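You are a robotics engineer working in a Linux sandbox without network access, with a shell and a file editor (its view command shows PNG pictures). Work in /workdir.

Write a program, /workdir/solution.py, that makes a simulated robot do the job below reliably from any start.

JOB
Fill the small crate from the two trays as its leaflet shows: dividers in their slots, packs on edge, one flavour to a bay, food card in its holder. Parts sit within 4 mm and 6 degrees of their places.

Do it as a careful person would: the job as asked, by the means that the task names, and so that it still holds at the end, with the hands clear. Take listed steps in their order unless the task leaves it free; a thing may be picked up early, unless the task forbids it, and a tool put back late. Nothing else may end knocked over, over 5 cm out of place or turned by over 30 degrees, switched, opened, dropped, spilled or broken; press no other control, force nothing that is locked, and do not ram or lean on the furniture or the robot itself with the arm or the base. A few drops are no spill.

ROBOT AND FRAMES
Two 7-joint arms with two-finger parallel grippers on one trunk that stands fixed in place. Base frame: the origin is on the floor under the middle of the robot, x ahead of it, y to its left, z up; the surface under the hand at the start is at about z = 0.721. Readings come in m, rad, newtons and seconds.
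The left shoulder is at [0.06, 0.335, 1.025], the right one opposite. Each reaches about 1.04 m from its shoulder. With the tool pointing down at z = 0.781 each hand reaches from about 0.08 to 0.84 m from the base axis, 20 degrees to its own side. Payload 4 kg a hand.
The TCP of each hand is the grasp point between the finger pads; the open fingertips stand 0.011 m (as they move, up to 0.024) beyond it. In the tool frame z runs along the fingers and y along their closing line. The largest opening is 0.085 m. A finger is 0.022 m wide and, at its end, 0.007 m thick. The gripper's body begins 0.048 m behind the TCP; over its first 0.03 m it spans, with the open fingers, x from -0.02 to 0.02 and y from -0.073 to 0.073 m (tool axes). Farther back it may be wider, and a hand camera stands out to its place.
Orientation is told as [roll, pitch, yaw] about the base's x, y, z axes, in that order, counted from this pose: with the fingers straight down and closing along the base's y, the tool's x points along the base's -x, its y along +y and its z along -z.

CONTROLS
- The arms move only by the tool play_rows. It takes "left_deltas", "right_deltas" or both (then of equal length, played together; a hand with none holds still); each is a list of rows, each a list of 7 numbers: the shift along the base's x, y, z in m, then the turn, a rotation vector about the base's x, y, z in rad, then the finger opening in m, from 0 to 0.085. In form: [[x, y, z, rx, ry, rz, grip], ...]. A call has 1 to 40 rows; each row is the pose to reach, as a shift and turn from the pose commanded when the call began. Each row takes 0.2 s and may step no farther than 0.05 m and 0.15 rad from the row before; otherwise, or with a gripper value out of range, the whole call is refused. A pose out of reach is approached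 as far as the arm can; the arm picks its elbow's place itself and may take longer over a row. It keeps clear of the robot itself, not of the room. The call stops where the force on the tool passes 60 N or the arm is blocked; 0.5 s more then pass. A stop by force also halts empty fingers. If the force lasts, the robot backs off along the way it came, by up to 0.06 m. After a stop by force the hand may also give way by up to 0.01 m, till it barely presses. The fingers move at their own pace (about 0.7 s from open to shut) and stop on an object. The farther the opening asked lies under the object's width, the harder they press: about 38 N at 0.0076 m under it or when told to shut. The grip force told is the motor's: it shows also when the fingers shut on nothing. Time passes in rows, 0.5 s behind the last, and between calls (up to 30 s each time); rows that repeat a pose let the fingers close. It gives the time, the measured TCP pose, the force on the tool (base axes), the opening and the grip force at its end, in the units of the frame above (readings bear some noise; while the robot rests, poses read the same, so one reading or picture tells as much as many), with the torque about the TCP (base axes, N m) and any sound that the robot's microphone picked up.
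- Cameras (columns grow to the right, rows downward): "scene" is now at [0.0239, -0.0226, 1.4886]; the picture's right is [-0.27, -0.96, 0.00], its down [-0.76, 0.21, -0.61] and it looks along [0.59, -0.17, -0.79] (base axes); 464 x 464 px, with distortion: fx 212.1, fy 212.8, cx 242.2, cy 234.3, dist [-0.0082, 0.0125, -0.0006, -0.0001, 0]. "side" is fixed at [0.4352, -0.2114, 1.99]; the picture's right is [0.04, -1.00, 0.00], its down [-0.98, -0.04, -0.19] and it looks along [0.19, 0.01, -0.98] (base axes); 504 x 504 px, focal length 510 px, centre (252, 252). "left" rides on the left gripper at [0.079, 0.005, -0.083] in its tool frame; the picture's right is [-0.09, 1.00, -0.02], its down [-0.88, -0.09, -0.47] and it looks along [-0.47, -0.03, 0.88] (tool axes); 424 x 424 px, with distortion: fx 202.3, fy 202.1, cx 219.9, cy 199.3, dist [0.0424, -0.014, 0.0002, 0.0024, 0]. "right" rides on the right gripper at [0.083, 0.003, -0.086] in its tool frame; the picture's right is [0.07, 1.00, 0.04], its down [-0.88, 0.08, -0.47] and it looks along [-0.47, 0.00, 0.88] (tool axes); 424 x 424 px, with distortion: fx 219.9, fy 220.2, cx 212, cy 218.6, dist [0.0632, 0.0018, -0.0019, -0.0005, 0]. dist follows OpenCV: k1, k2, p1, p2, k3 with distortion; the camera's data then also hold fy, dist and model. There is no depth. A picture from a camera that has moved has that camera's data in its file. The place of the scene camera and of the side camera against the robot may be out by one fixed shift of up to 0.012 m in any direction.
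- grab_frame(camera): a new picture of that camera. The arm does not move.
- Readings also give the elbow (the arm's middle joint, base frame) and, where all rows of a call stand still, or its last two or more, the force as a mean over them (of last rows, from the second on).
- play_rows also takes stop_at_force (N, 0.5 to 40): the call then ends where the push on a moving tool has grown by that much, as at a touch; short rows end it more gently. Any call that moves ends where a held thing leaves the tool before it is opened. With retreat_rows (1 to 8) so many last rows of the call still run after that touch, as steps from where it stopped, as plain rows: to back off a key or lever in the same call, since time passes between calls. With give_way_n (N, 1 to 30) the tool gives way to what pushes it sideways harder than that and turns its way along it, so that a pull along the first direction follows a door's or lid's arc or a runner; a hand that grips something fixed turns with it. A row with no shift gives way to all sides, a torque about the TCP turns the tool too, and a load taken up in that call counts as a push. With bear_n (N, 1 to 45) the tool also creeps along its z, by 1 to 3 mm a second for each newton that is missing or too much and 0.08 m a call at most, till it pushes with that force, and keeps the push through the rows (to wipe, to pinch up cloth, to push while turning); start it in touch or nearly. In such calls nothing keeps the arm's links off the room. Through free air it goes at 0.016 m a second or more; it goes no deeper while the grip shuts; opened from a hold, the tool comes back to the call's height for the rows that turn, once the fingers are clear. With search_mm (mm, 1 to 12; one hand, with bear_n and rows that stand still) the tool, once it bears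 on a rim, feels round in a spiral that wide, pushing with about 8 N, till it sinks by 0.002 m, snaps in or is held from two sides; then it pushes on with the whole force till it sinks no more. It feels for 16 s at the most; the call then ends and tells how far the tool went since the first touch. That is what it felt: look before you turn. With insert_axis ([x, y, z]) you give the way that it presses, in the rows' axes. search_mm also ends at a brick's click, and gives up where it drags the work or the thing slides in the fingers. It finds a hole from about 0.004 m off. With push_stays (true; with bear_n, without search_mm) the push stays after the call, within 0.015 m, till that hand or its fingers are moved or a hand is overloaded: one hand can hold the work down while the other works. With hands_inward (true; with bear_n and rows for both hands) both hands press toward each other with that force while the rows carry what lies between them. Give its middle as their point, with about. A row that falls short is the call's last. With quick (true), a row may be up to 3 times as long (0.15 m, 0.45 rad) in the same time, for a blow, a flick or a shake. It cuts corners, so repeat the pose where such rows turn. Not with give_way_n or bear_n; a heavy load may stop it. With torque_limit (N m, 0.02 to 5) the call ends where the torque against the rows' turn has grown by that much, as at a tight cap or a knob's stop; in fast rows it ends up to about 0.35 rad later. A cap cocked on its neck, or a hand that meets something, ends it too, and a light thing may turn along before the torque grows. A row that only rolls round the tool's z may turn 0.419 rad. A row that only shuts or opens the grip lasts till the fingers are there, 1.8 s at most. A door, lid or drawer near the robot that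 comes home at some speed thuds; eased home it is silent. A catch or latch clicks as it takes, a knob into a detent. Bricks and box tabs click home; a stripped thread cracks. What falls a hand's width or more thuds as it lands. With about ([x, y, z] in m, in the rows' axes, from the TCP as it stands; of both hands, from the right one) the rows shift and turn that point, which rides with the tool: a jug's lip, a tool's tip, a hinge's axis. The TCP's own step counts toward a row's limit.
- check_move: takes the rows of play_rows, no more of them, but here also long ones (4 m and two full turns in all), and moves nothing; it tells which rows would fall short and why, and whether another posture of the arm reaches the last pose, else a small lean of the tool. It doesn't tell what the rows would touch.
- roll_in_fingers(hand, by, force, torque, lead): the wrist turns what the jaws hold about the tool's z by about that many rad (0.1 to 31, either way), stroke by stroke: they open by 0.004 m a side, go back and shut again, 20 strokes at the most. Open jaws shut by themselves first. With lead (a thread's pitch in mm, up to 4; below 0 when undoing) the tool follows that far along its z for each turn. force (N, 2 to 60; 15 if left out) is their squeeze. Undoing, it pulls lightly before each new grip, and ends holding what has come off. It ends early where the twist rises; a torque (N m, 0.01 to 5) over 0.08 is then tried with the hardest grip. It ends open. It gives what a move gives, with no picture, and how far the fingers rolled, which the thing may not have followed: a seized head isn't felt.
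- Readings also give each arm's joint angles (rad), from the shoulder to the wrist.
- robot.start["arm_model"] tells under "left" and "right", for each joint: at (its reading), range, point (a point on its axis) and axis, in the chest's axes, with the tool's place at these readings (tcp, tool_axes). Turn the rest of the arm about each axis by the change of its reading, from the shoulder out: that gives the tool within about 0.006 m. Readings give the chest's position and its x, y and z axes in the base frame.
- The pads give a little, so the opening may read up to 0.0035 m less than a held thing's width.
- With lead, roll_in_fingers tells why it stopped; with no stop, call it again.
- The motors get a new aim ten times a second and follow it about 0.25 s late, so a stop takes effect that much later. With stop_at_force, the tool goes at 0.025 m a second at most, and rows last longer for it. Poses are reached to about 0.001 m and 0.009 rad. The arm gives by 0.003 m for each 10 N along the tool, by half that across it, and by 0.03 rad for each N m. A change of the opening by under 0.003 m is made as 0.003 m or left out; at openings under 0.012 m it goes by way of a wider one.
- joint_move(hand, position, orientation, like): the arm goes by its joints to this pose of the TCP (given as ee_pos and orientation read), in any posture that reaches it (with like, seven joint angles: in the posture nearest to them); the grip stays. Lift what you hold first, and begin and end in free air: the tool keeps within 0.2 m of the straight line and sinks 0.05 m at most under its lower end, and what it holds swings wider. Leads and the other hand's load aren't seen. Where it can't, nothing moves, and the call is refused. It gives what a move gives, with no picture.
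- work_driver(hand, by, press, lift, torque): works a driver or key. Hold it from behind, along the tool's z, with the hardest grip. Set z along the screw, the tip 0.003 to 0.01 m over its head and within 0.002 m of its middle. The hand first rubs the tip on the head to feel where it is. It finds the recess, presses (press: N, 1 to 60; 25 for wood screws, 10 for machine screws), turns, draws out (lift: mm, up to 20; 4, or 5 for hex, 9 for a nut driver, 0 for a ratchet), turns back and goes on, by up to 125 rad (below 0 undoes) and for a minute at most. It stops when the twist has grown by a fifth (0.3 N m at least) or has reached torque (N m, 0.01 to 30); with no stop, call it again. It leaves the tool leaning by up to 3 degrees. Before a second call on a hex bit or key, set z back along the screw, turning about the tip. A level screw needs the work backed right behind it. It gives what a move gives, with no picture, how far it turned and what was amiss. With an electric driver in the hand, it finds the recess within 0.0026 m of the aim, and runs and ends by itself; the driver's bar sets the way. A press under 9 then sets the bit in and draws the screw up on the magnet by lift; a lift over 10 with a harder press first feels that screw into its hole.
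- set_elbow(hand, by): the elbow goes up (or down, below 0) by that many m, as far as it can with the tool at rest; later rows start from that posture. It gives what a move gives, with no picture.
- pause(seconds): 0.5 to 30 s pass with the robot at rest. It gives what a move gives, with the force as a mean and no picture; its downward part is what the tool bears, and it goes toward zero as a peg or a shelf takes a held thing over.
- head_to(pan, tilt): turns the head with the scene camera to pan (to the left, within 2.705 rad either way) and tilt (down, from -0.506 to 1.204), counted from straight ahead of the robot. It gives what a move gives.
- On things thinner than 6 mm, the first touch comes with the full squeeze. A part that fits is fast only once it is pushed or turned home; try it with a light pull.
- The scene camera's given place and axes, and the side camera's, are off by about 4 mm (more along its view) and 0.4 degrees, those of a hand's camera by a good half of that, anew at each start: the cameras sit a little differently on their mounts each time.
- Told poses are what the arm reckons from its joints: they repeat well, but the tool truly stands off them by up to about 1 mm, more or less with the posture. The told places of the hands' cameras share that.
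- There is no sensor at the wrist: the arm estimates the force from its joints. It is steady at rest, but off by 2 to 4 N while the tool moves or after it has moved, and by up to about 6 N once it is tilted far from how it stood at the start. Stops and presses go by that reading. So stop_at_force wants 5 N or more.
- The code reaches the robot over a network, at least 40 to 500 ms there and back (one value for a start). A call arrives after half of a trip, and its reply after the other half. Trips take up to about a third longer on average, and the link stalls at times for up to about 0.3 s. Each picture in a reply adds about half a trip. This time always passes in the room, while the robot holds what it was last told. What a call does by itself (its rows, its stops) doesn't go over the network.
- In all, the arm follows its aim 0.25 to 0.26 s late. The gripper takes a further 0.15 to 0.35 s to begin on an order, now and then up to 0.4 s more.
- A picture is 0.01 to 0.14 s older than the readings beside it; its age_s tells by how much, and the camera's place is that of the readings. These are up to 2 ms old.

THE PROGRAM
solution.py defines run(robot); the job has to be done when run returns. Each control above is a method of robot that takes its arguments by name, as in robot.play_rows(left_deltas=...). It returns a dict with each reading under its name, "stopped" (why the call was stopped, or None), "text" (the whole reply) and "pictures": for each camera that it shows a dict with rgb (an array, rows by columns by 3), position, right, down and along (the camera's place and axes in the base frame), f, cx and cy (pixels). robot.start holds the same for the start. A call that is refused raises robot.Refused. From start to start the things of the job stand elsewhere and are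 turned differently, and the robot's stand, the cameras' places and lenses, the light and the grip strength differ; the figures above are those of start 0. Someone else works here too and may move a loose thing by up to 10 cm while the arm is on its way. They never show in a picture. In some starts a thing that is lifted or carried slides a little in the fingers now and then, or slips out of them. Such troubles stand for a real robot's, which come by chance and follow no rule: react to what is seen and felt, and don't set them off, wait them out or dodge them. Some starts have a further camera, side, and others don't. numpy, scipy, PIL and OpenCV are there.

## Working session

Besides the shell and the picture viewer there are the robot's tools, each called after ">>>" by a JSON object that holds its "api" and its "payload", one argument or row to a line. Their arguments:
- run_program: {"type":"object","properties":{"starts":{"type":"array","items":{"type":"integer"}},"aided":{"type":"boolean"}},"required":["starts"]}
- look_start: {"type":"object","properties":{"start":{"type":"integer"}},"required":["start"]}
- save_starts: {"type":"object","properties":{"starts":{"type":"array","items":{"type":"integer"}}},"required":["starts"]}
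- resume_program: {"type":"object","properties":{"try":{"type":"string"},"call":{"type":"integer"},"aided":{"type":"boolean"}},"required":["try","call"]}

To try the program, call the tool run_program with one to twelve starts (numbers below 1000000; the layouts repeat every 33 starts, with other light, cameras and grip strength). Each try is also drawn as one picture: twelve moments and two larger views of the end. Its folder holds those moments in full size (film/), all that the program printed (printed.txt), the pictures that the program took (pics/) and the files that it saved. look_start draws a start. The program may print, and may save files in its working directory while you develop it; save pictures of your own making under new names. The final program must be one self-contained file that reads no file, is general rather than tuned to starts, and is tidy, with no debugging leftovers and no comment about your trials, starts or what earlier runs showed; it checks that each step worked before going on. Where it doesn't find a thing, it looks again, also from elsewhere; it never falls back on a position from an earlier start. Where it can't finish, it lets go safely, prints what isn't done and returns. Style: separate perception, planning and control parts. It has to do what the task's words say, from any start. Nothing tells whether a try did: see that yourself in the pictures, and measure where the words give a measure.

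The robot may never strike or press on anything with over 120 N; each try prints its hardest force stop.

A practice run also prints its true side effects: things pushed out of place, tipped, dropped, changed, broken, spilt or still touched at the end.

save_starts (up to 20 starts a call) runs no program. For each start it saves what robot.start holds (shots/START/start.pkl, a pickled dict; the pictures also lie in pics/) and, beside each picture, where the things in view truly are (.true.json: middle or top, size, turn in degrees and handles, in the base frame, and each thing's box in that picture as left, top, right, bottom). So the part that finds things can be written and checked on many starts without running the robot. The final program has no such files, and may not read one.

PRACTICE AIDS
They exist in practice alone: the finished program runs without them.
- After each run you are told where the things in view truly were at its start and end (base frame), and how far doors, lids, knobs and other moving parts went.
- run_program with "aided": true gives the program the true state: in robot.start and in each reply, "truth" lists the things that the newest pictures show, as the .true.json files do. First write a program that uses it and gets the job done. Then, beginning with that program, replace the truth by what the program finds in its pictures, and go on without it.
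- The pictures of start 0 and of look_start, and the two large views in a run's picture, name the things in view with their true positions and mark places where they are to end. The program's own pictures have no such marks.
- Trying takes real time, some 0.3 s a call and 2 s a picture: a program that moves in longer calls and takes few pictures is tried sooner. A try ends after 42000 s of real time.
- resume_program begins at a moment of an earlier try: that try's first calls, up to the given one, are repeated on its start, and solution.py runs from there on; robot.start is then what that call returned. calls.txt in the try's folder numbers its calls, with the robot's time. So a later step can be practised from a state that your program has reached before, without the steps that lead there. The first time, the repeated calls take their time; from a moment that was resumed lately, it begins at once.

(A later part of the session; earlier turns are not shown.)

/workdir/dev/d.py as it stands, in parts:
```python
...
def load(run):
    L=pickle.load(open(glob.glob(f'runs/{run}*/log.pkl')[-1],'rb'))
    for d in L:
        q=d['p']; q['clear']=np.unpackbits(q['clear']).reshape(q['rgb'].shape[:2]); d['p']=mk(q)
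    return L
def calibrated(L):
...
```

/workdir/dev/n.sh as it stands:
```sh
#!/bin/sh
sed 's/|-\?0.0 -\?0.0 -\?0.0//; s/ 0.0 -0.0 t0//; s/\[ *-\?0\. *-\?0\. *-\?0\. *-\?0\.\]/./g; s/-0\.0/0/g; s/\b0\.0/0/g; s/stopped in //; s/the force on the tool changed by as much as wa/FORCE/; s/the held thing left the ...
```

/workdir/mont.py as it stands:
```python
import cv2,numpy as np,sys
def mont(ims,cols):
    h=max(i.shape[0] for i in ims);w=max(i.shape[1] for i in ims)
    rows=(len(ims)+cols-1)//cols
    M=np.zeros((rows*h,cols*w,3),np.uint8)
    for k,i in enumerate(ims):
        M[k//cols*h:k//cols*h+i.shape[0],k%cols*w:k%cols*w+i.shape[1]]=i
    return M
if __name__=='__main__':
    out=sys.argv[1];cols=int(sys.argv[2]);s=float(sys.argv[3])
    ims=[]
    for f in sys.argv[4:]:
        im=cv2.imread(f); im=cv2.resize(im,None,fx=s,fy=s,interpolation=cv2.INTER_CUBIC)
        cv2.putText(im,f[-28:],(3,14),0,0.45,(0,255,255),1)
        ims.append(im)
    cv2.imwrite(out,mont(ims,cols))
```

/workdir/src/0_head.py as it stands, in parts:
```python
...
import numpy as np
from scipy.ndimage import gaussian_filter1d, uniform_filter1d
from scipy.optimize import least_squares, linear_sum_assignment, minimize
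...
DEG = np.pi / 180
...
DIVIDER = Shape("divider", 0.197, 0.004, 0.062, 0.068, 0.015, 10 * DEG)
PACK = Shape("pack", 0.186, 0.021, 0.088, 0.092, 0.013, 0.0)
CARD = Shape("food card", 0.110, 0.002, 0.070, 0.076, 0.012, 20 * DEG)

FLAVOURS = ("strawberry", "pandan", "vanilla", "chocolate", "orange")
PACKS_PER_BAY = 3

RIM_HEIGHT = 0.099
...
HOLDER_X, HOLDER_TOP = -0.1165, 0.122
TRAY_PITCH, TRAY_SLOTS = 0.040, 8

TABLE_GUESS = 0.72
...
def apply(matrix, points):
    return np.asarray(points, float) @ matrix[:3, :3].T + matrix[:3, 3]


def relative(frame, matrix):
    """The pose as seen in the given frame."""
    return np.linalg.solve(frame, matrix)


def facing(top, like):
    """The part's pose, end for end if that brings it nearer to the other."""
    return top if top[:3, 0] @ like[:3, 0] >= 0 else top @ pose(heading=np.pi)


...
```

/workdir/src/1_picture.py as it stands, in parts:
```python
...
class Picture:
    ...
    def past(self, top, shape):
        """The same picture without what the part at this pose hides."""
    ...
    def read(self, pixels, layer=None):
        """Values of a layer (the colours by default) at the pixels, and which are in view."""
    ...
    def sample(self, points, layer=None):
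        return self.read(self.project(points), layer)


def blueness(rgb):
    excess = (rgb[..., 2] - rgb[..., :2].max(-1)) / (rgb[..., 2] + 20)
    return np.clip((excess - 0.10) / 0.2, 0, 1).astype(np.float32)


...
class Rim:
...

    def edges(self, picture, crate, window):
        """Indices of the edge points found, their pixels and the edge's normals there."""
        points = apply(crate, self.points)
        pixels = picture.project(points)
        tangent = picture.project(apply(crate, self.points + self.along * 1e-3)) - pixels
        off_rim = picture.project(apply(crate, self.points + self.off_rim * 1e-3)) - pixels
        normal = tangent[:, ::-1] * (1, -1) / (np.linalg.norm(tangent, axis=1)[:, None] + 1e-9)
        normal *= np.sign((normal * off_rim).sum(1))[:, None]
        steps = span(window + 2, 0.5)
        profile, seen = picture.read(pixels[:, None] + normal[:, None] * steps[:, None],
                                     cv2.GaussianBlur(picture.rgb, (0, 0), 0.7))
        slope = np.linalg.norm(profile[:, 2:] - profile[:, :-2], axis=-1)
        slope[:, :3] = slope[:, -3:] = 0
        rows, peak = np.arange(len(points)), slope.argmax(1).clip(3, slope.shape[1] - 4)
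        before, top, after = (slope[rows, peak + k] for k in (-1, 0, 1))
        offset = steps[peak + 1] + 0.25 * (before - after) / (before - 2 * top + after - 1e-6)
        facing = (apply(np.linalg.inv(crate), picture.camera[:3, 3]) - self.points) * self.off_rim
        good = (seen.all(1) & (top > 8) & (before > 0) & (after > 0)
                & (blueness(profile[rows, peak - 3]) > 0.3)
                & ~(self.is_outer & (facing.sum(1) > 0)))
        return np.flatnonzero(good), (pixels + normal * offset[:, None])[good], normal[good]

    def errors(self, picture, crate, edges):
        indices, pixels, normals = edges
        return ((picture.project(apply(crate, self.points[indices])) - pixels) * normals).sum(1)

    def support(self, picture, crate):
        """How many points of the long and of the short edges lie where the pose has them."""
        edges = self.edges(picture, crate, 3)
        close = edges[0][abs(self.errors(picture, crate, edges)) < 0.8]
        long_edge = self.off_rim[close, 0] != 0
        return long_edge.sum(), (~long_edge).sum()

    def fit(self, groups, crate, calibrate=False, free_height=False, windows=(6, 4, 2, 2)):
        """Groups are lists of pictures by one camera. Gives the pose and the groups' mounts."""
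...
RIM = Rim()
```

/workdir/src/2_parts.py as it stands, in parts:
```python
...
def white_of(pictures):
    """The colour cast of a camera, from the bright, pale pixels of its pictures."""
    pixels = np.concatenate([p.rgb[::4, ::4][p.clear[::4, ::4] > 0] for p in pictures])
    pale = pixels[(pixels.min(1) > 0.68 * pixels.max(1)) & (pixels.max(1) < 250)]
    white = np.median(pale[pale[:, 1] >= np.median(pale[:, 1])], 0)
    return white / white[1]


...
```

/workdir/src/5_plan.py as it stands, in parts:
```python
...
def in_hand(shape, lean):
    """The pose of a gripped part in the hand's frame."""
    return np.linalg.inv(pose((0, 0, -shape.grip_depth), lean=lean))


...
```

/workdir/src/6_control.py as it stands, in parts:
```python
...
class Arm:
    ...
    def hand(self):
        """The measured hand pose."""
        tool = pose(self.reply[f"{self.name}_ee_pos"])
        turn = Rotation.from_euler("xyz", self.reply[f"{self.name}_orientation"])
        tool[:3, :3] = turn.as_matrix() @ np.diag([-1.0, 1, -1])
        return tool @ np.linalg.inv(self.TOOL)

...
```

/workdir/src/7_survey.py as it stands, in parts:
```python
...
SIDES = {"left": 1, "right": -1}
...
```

```bash
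cd /workdir; for s in 0 6 14 21; do echo == $s; grep -v '^ *File\|^ *\^\|Traceback\|^$\|During' runs/012_start$s/notes.txt | tail -n 20 | head -n 13 | dev/n.sh; done
```

```text
== 0
T call 353 t 779.3 food card right lean 20 . . [-225. 18.] > [-117. 0.]
 locate #114 0 3.0 0|-0.6 0 0 TRUE food 0.7 0 -0.2|0.1
 crate #115 False 0 0 0 13 59
 crate #116 False 0 0 0 0 2
 crate #117 False 0 0 0 0 0
 handler.put()
 ~~~~~~~~~~~^^
 measured = self.measure_held(self.sight_target())
 ~~~~~~~~~~~~~~~~~^^
 raise Trouble("the crate's rim is not to be seen")
<run_path>.Trouble: the crate's rim is not to be seen
 try: _run(_Spy(robot))
 ~~~~^^^^^^^^^^^^^
== 6
T call 351 t 783.5 food card left lean 20 [180. 0. 0. 0.] . [-234. 1.] > [-116. -0.]
 locate #108 -0.1 4.0 0|1.2 0 0 TRUE food -1.0 1.5 -0.9|-0.7
 crate #109 False 0 0 0 10 0
 crate #110 False 0 0 0 0 11
 crate #111 False 0 0 0 1 15
 handler.put()
 ~~~~~~~~~~~^^
 measured = self.measure_held(self.sight_target())
 ~~~~~~~~~~~~~~~~~^^
 raise Trouble("the crate's rim is not to be seen")
<run_path>.Trouble: the crate's rim is not to be seen
 try: _run(_Spy(robot))
 ~~~~^^^^^^^^^^^^^
== 14
T call 334 t 786.1 food card right lean 20 . . [-233. 10.] > [-117. 0.]
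 locate #106 0.1 5.0 0|-0.6 0 0 TRUE food -0.9 -0.8 1.4 t0
 crate #107 False 0 0 0 1 0
 crate #108 False 0 0 0 0 13
 crate #109 False 0 0 0 1 10
 handler.put()
 ~~~~~~~~~~~^^
 measured = self.measure_held(self.sight_target())
 ~~~~~~~~~~~~~~~~~^^
 raise Trouble("the crate's rim is not to be seen")
<run_path>.Trouble: the crate's rim is not to be seen
 try: _run(_Spy(robot))
 ~~~~^^^^^^^^^^^^^
== 21
T call 373 t 877.1 food card right lean 20 . . [-227. 6.] > [-116. 0.]
 locate #118 0 2.5 0 TRUE food 0.9 0.3 -0.6|0.2
 crate #119 False 0 0 0 9 65
 crate #120 False 0 0 0 2 8
 crate #121 False 0 0 0 6 8
 handler.put()
 ~~~~~~~~~~~^^
 measured = self.measure_held(self.sight_target())
 ~~~~~~~~~~~~~~~~~^^
 raise Trouble("the crate's rim is not to be seen")
<run_path>.Trouble: the crate's rim is not to be seen
 try: _run(_Spy(robot))
 ~~~~^^^^^^^^^^^^^
```

```bash
cd /workdir; for s in 8 1 13 26; do echo == $s; grep -v '^ *File\|^ *\^\|Traceback\|^$\|During\|^    [a-z]*[ .(]' runs/012_start$s/notes.txt | tail -n 12 | dev/n.sh; done; cat dev/d.py dev/v.py; ls runs/012_start0 runs/012_start0/film
```

```text
== 8
 locate #41 0 0.5 0 TRUE card 0 -0.8 -0.9|0.4
T call 113 t 252.8 strawberry left lean 5 . . [-177. 372.] > [ 0. 180.]
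 locate #42 0.7 1.1 0|-0.9 0 0 TRUE stra 1.1 0.3 -0.9|0.3
 crate #43 False 0 0 0 33 13
 ~~~~~~~~~~~^^
<run_path>.Trouble: the place has moved out of reach
 try: _run(_Spy(robot))
 fill_crate(bench)
 ~~~~~~~~~~^^^^^^^
 ~~~~^^^^^^^^^^^^^^
RuntimeError: stuck
end t 270.4 cpu 17.198155657
== 1
 crate #105 True 2.2 1.5 0.1|-0.1 0 0 32 75
 held #105 -1.7 0 0 w 2.3 f 28 TRUE food -0.7 -0.3 -9.6|-0.2 0.1 -0.1 t1
 ! 341 left t 760.4 row 13 (left hand): the force on the tool changed by as much as [] [-1.5, 0, -0.3] tip [-117. -7. 142.]
 ~~~~~~~~~~~^^
 ~~~~~~~~~^^^^^^^^^^^^^^^^^^^^^^^^^^^^^^^^^^^^^^^^^^^^^^^^
<run_path>.Trouble: lowering: row 13 (left hand): FORCEs asked; the commanded pose now lies on the row's line, as far along as the tool got
 try: _run(_Spy(robot))
 fill_crate(bench)
 ~~~~~~~~~~^^^^^^^
 ~~~~^^^^^^^^^^^^^^
RuntimeError: stuck
end t 760.4 cpu 38.213129262
== 13
 locate #98 0 0 0
 held #99 0 -0.7 -1.6|0 0 -0.1 w 20.5 f 6
 ! 314 left t 782.1 row 22 (left hand): the force on the tool changed by as much as [] [-0.4, 0.7, -4.9] tip [-203. 395. 119.]
 ~~~~~~~~~~~^^
 ~~~~~~~~~^^^^^^^^^^^^^^^^^^^^^^^^^^^^^^^^^^^^^^^^^^^^^^^^
<run_path>.Trouble: lowering: row 22 (left hand): FORCEs asked; the commanded pose now lies on the row's line, as far along as the tool got
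 try: _run(_Spy(robot))
 fill_crate(bench)
 ~~~~~~~~~~^^^^^^^
 ~~~~^^^^^^^^^^^^^^
RuntimeError: stuck
end t 782.1 cpu 32.973352943
== 26
 locate #52 0 -0.2 0
 held #53 0.6 -0.4 -0.4|-0.4 0 -0.3 w 20.0 f 7
 ! 163 left t 384.5 row 21 (left hand): the force on the tool changed by as much as [] [1.8, 1.6, -1.7] tip [-45. 349. 115.]
 ~~~~~~~~~~~^^
 ~~~~~~~~~^^^^^^^^^^^^^^^^^^^^^^^^^^^^^^^^^^^^^^^^^^^^^^^^
<run_path>.Trouble: lowering: row 21 (left hand): FORCEs asked; the commanded pose now lies on the row's line, as far along as the tool got
 try: _run(_Spy(robot))
 fill_crate(bench)
 ~~~~~~~~~~^^^^^^^
 ~~~~^^^^^^^^^^^^^^
RuntimeError: stuck
end t 384.5 cpu 19.969196661
import sys,pickle,time,glob,os; sys.path.insert(0,'.')
exec(''.join(open(f).read() for f in sorted(glob.glob('src/*.py'))))
from mont import mont
np.set_printoptions(precision=2,suppress=True,linewidth=170)
def mk(d):
    p=Picture.__new__(Picture); p.__dict__.update(d); p.rgb=p.rgb.astype(np.float32); p.clear=p.clear.astype(np.float32); return p
def un(p):
    d={k:v for k,v in p.__dict__.items() if k!='grey'}; d['rgb']=d['rgb'].astype(np.uint8); d['clear']=d['clear'].astype(np.uint8); return d
def show(im,g=0.7): return (np.clip(im/255.,0,1)**g*255).astype(np.uint8)[:,:,::-1].copy()
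def surveys():
    for f in sorted(glob.glob('v/cal_*.pkl')):
        crate,out,T=pickle.load(open(f,'rb')); yield f[6:-4],crate,[(t,mk(d)) for t,d in out],T
def top(t):
    h={'card divider':.031,'food card':.035}.get(t['name'],.044)
    return pose(np.array(t['centre'])+[0,0,h],t['yaw']*DEG)

import json
def truth(s):
    th={}
    for c in ['scene','side','left','right']:
        try:
            for t in json.load(open(f'shots/{s}/pics/000_{c}.true.json'))['things']:
                th[(t['name'],tuple(t['centre']))]=t
        except FileNotFoundError: pass
    return list(th.values())
def true_crate(T):
    cr=[t for t in T if 'small' in t['name']][0]
    return pose(np.array(cr['centre'])-[0,0,.05],wrap(cr['yaw']+90,180)*DEG)@pose((.004,0,0))
def load(run):
    L=pickle.load(open(glob.glob(f'runs/{run}*/log.pkl')[-1],'rb'))
    for d in L:
        q=d['p']; q['clear']=np.unpackbits(q['clear']).reshape(q['rgb'].shape[:2]); d['p']=mk(q)
    return L
def calibrated(L):
    for h in SIDES:
        last=[d['p'] for d in L if d['arm']==h and d['tag']]
        if last:
            m=relative(last[0].told,last[0].camera)
            for d in L:
                if d['arm']==h and not d['tag']: d['p'].camera=d['p'].told@m; d['p'].white=last[0].white
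    return L
exec(open('dev/d.py').read())
L=load(sys.argv[1]); s=float(sys.argv[3]); ims=[]
for i in sys.argv[4:]:
    im=cv2.resize(show(L[int(i)]['p'].rgb,.8),None,fx=s,fy=s,interpolation=cv2.INTER_CUBIC); cv2.putText(im,i,(3,14),0,.5,(0,255,255),1); ims.append(im)
if os.path.exists('v/a.png'): os.remove('v/a.png')
cv2.imwrite('v/a.png',mont(ims,int(sys.argv[2])))
runs/012_start0:
calls.txt
film.png
notes.txt
printed.txt
solution.pyls: cannot access 'runs/012_start0/film': No such file or directory
```

```bash
cd /workdir; grep -v '^ *File\|^ *\^\|Traceback\|^$\|During\|^    [a-z]*[ .(]\|~~' runs/012_start26/notes.txt | tail -n 22 | dev/n.sh; echo; grep -v '^ *File\|^ *\^\|Traceback\|^$\|During\|^    [a-z]*[ .(]\|~~' runs/012_start13/notes.txt | tail -n 14 | dev/n.sh; head -22 runs/012_start26/notes.txt | dev/n.sh; ls runs/012_start26; python dev/v.py 012_start26 3 1.3 51 52 53
```

```text
 held #45 -1.0 0.3 0.1|0.2 0 0.4 w 20.0 f 7 TRUE stra 0.6 -1.1 2.2|0.3 -0.1 -0.1 t0
 crate #46 True -0.1 0.3 0|-0.1 0 0 52 49
 locate #46 -1.0 0 0|0.4 0 0 TRUE stra 0.3 -0.5 2.4 t0
T call 133 t 309.8 strawberry left lean 0 . . [-46. 364.] > [ 0. 156.]
 locate #47 0.6 0.6 0|-0.1 0 0 TRUE stra -0.7 -0.6 2.2|-0.2
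 ! 138 left t 323.1 row 6 (left hand): SLIP [] [1.8, 1.3, -0.3] tip [-47. 363. 158.]
T call 140 t 326.8 strawberry left lean 0 . . [-46. 363.] > [ 0. 156.]
 locate #48 0.3 0.2 0|-0.4 0 0 TRUE stra -0.6 -1.7 2.2|-0.2
 crate #49 True 0.1 -0.2 0|0.1 0 0 74 70
 held #49 -0.6 0.2 -0.1|0.2 0 0.5 w 20.0 f 7 TRUE stra 0 -1.4 1.8|0.2 0 -0.2 t0
 held #50 -0.7 0.2 0.1|0.2 0 0.7 w 20.0 f 7 TRUE stra 0.9 -0.9 1.7|0.2 0 -0.2 t0
 crate #51 True -0.2 0 0 70 33
 locate #51 0.4 -0.2 0|0.5 0 0 TRUE stra 0.6 -0.5 2.4|-0.1
T call 153 t 353.6 strawberry left lean 45 [180. 4. 4. 0.] . [ 18. -331.] > [-45. 363.]
 locate #52 0 -0.2 0
 held #53 0.6 -0.4 -0.4|-0.4 0 -0.3 w 20.0 f 7
 ! 163 left t 384.5 row 21 (left hand): the force on the tool changed by as much as [] [1.8, 1.6, -1.7] tip [-45. 349. 115.]
<run_path>.Trouble: lowering: row 21 (left hand): FORCEs asked; the commanded pose now lies on the row's line, as far along as the tool got
 try: _run(_Spy(robot))
 fill_crate(bench)
RuntimeError: stuck
end t 384.5 cpu 19.969196661

 crate #95 True -0.4 -0.9 0|0.1 0 0 105 37
 held #95 0.6 0 -0.2|0.3 0 -0.1 w 20.5 f 7 TRUE oran 1.0 1.1 -0.2|0.3 0 -0.2 t0
 held #96 0.4 -0.1 -0.3|0.1 0 -0.2 w 20.5 f 7 TRUE oran 0.5 0.4 0|0.3 0.1 -0.2 t0
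 crate #97 True -0.2 0.1 0 97 22
 locate #97 1.2 -1.0 0|0.2 0 0 TRUE oran 0.5 1.1 -0.1|0.1
T call 304 t 753.1 orange left lean 5 [ 0. -11. -10. -0.] . [ 75. 367.] > [-203. 397.]
 locate #98 0 0 0
 held #99 0 -0.7 -1.6|0 0 -0.1 w 20.5 f 6
 ! 314 left t 782.1 row 22 (left hand): the force on the tool changed by as much as [] [-0.4, 0.7, -4.9] tip [-203. 395. 119.]
<run_path>.Trouble: lowering: row 22 (left hand): FORCEs asked; the commanded pose now lies on the row's line, as far along as the tool got
 try: _run(_Spy(robot))
 fill_crate(bench)
RuntimeError: stuck
end t 782.1 cpu 32.973352943
survey t 98.6 crate 727.3 163.2 725.8|10.6 0 0 [ 4.9 2.3 -2.1 0.2 0.1 -0.3] [ 1.4 -3.4 3.2 -0.1 0.2 -0.2]
 vanilla -206.3 367.7 92.0|88.6 0 0 TRUE vani 0.1 -0.9 2.2|-0.1
 strawberry -166.3 366.8 92.0|88.5 0 0 TRUE stra 0.5 -1.5 2.2|-0.1
 pandan -126.1 365.8 92.0|88.7 0 0 TRUE pand 0.3 -0.8 2.2|-0.3
 chocolate -86.3 365.0 92.0|88.6 0 0 TRUE choc -0.3 -1.4 2.2|-0.1
 strawberry -46.2 363.9 92.0|88.5 0 0 TRUE stra -0.6 -0.8 2.2 t0
 orange -6.2 363.1 92.0|88.9 0 0 TRUE oran -0.2 -1.4 2.2|-0.4
 pandan 33.6 362.0 92.0|88.6 0 0 TRUE pand -0.4 -1.1 2.2|-0.2
 vanilla 73.5 361.1 92.0|88.6 0 0 TRUE vani -0.8 -1.5 2.2|-0.2
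 vanilla -221.2 -347.5 92.0|94.9 0 0 
 orange -181.1 -344.5 92.0|94.1 0 0 
 pandan -141.4 -342.2 92.0|95.3 0 0 TRUE pand -0.1 -0.9 2.2|0.1
 chocolate -101.4 -339.3 92.0|94.1 0 0 
 chocolate -61.2 -336.8 92.0|94.1 0 0 TRUE choc 0.1 -0.1 2.2|-0.7
 orange -20.9 -334.0 92.0|94.0 0 0 
 strawberry 18.5 -331.2 92.0|94.0 0 0 
 food card -234.0 4.5 76.0|90.0 0 0 TRUE food 0.6 1.4 2.2|-0.6
 divider -219.5 -92.5 68.0|90.0 0 0 TRUE card -1.1 -0.3 2.2|-0.6
 divider -169.8 116.2 68.0|89.4 0 0 TRUE card -0.5 -0.9 2.2 t0
 divider -171.5 -100.3 68.0|89.4 0 0 TRUE card -0.1 0.1 2.2 t0
 divider -198.8 115.5 68.0|89.4 0 0 TRUE card 0.5 -1.4 2.2 t0
T call 49 t 118.5 divider left lean 10 . . [-199. 116.] > [ -0. 117.]
calls.txt
film.png
log.pkl
notes.txt
printed.txt
solution.py
```

View /workdir/v/a.png

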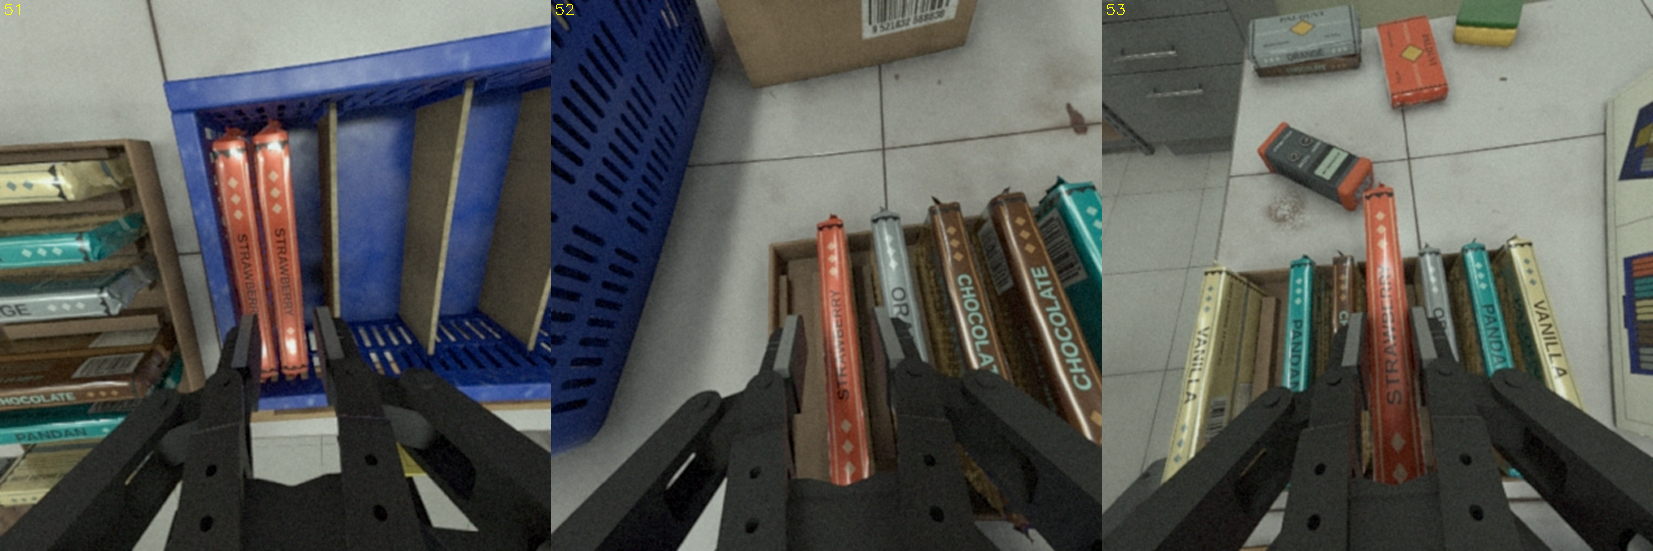

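```bash
cd /workdir; python dev/v.py 012_start8 2 1.5 42 43; for f in runs/012_*/notes.txt runs/011_*/notes.txt; do echo $f $(grep 'held' $f | awk '{ if ($0 ~ /TRUE/) {split($0,a,"TRUE"); split(a[2],b,/[ |]+/); z=b[5]} else {split($5,c,"|"); z=c[1]}; if (z<-3) printf "%s:%s ", $2, z}') "| tray puts" $(grep '^T' $f | awk -F'>' '{gsub(/[\[\]]/,"",$2); split($2,a," "); if (a[2]>250||a[2]<-250) n++} END{print n+0}'); done; cat runs/012_*/notes.txt | grep 'crate #' | awk '{print $3, int($(NF-1)/10)*10, int($NF/10)*10}' | grep False | sort | uniq -c
```

```text
runs/012_start0/notes.txt | tray puts 3
runs/012_start1/notes.txt #97:-6.7 #98:-6.6 #105:-9.6 | tray puts 0
runs/012_start13/notes.txt #43:-7.8 #44:-6.9 #75:-3.4 #76:-3.4 | tray puts 1
runs/012_start14/notes.txt | tray puts 1
runs/012_start19/notes.txt #34:-5.5 #35:-5.7 #56:-3.3 #95:-5.6 #96:-6.2 #99:-3.6 #100:-3.8 | tray puts 3
runs/012_start21/notes.txt #71:-3.6 | tray puts 4
runs/012_start23/notes.txt #63:-4.5 #64:-3.9 #103:-5.6 #104:-5.2 | tray puts 1
runs/012_start26/notes.txt | tray puts 1
runs/012_start6/notes.txt #80:-5.3 #104:-8.2 #105:-5.4 | tray puts 0
runs/012_start8/notes.txt | tray puts 0
runs/011_start0/notes.txt | tray puts 0
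runs/011_start4/notes.txt #59:-6.5 #60:-5.6 #76:-3.1 | tray puts 0
runs/011_start7/notes.txt | tray puts 0
      6 False 0 0
      4 False 0 10
      1 False 0 60
      4 False 10 0
      1 False 10 10
      1 False 10 50
      4 False 100 0
      1 False 110 0
      1 False 110 10
      2 False 120 0
      1 False 120 10
      1 False 140 0
      3 False 20 0
      1 False 30 0
      1 False 30 10
      3 False 40 0
      1 False 40 10
      2 False 60 0
      2 False 60 10
      4 False 70 0
      1 False 70 10
      1 False 80 10
      6 False 90 0
      2 False 90 10
```

View /workdir/v/a.png

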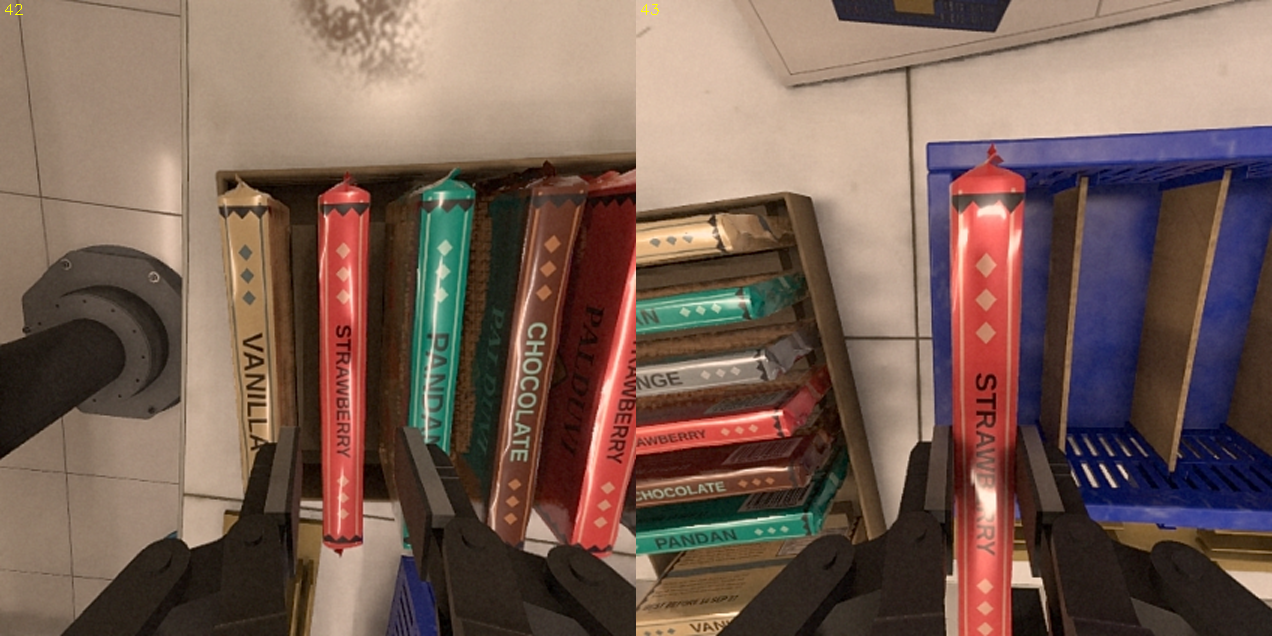

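```bash
cd /workdir; df -h . | tail -1; cp -r src dev/src_v12
python - <<'EOF'
import re
def sub(f,a,b):
    s=open(f).read(); assert s.count(a)==1,(f,a,s.count(a)); open(f,'w').write(s.replace(a,b))
f='src/0_head.py'
sub(f,'import gaussian_filter1d, uniform','import uniform')
sub(f,'TRAY_PITCH, TRAY_SLOTS = 0.040, 8\n','')
sub(f,'PACKS_PER_BAY = 3\n','ALLOWED_SHIFT, ALLOWED_TURN = 0.004, 6 * DEG\n')
sub(f,'FLAVOURS = (','# The bays from left to right, as the leaflet shows them with the card holder in front.\nFLAVOURS = (')
sub(f,'0.076, 0.012, 20','0.076, 0.015, 20')
f='src/1_picture.py'
sub(f,'''        facing = (apply(np.linalg.inv(crate), picture.camera[:3, 3]) - self.points) * self.off_rim
        good = (seen.all(1) & (top > 8) & (before > 0) & (after > 0)
                & (blueness(profile[rows, peak - 3]) > 0.3)
                & ~(self.is_outer & (facing.sum(1) > 0)))
''','''        good = (seen.all(1) & (top > 8) & (before > 0) & (after > 0)
                & (blueness(profile[rows, peak - 3]) > 0.3) & self.distinct(picture, crate))
''')
sub(f,'''    def edges(self, picture, crate, window):''','''    def distinct(self, picture, crate):
        """False for the outer edges that merge with the blue wall under them."""
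        to_camera = relative(crate, picture.camera)[:3, 3] - self.points
        return ~self.is_outer | ((to_camera * self.off_rim).sum(1) <= 0)

    def count(self, indices):
        """How many of these points lie on the long sides and how many on the short ones."""
        long_side = self.off_rim[indices, 0] != 0
        return np.array([long_side.sum(), (~long_side).sum()])

    def in_view(self, picture, crate):
        """The count of the edge points that the picture's camera could see."""
        seen = [picture.sample(apply(crate, self.points + self.off_rim * side))[1]
                for side in (-0.007, 0.007)]
        return self.count(seen[0] & seen[1] & self.distinct(picture, crate))

    def edges(self, picture, crate, window):''')
sub(f,'''        """How many points of the long and of the short edges lie where the pose has them."""
        edges = self.edges(picture, crate, 3)
        close = edges[0][abs(self.errors(picture, crate, edges)) < 0.8]
        long_edge = self.off_rim[close, 0] != 0
        return long_edge.sum(), (~long_edge).sum()
''','''        """The count of the edge points that lie where the pose has them."""
        edges = self.edges(picture, crate, 3)
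        return self.count(edges[0][abs(self.errors(picture, crate, edges)) < 0.8])
''')
EOF
cat > dev/t12.py <<'EOF'
exec(open('dev/d.py').read())
for run in sys.argv[1:]:
    L=calibrated(load(run))
    sv=[d for d in L if not d['tag']]
    crate=[d for d in L if d['tag']][0]['crate']
    for h in SIDES:
        P=[d['p'] for d in sv if d['arm']==h]
        print(run,h,len(P),'white all',white_of(P),'crate only',white_of(P[:6]),'support',sum(RIM.support(p,crate) for p in P[:6]),'view',sum(RIM.in_view(p,crate) for p in P[:6]))
    for i,d in enumerate(L):
        if d['tag'] and d['squeeze']>3 and d['p'].hand[2,3]-crate[2,3]>.15:
            k=d['tag'][0]; sh=PACK if k in FLAVOURS else CARD if k==CARD.name else DIVIDER
            p=d['p'].past(d['p'].hand@in_hand(sh,d['tag'][1]),sh)
            c=RIM.fit([[p]],d['crate'],windows=(2,2))[0]
            print(i,k,RIM.in_view(p,c),RIM.support(p,c))
EOF
python dev/t12.py 012_start8 012_start26
```

```text
/dev/vda        252G  2.1G   80G   3% /
012_start8 left 11 white all [1.18 1.   0.86] crate only [1.18 1.   0.88] support [1024  425] view [1166  467]
012_start8 right 11 white all [0.99 1.   0.99] crate only [1. 1. 1.] support [1015  396] view [1171  490]
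23 divider [89 58] [89 58]
28 divider [98 61] [99 58]
33 divider [87 62] [84 54]
38 divider [77 58] [76 55]
43 strawberry [41  0] [36 17]
012_start26 left 11 white all [0.96 1.   0.91] crate only [0.95 1.   0.91] support [1025  400] view [1174  490]
012_start26 right 11 white all [1.02 1.   0.92] crate only [1.01 1.   0.91] support [350 128] view [1187  504]
23 divider [84 56] [83 45]
28 divider [95 58] [94 58]
33 divider [95 59] [94 55]
39 divider [85 56] [85 47]
44 strawberry [76 70] [73 70]
49 strawberry [76 69] [74 70]
53 strawberry [0 0] [0 0]
```

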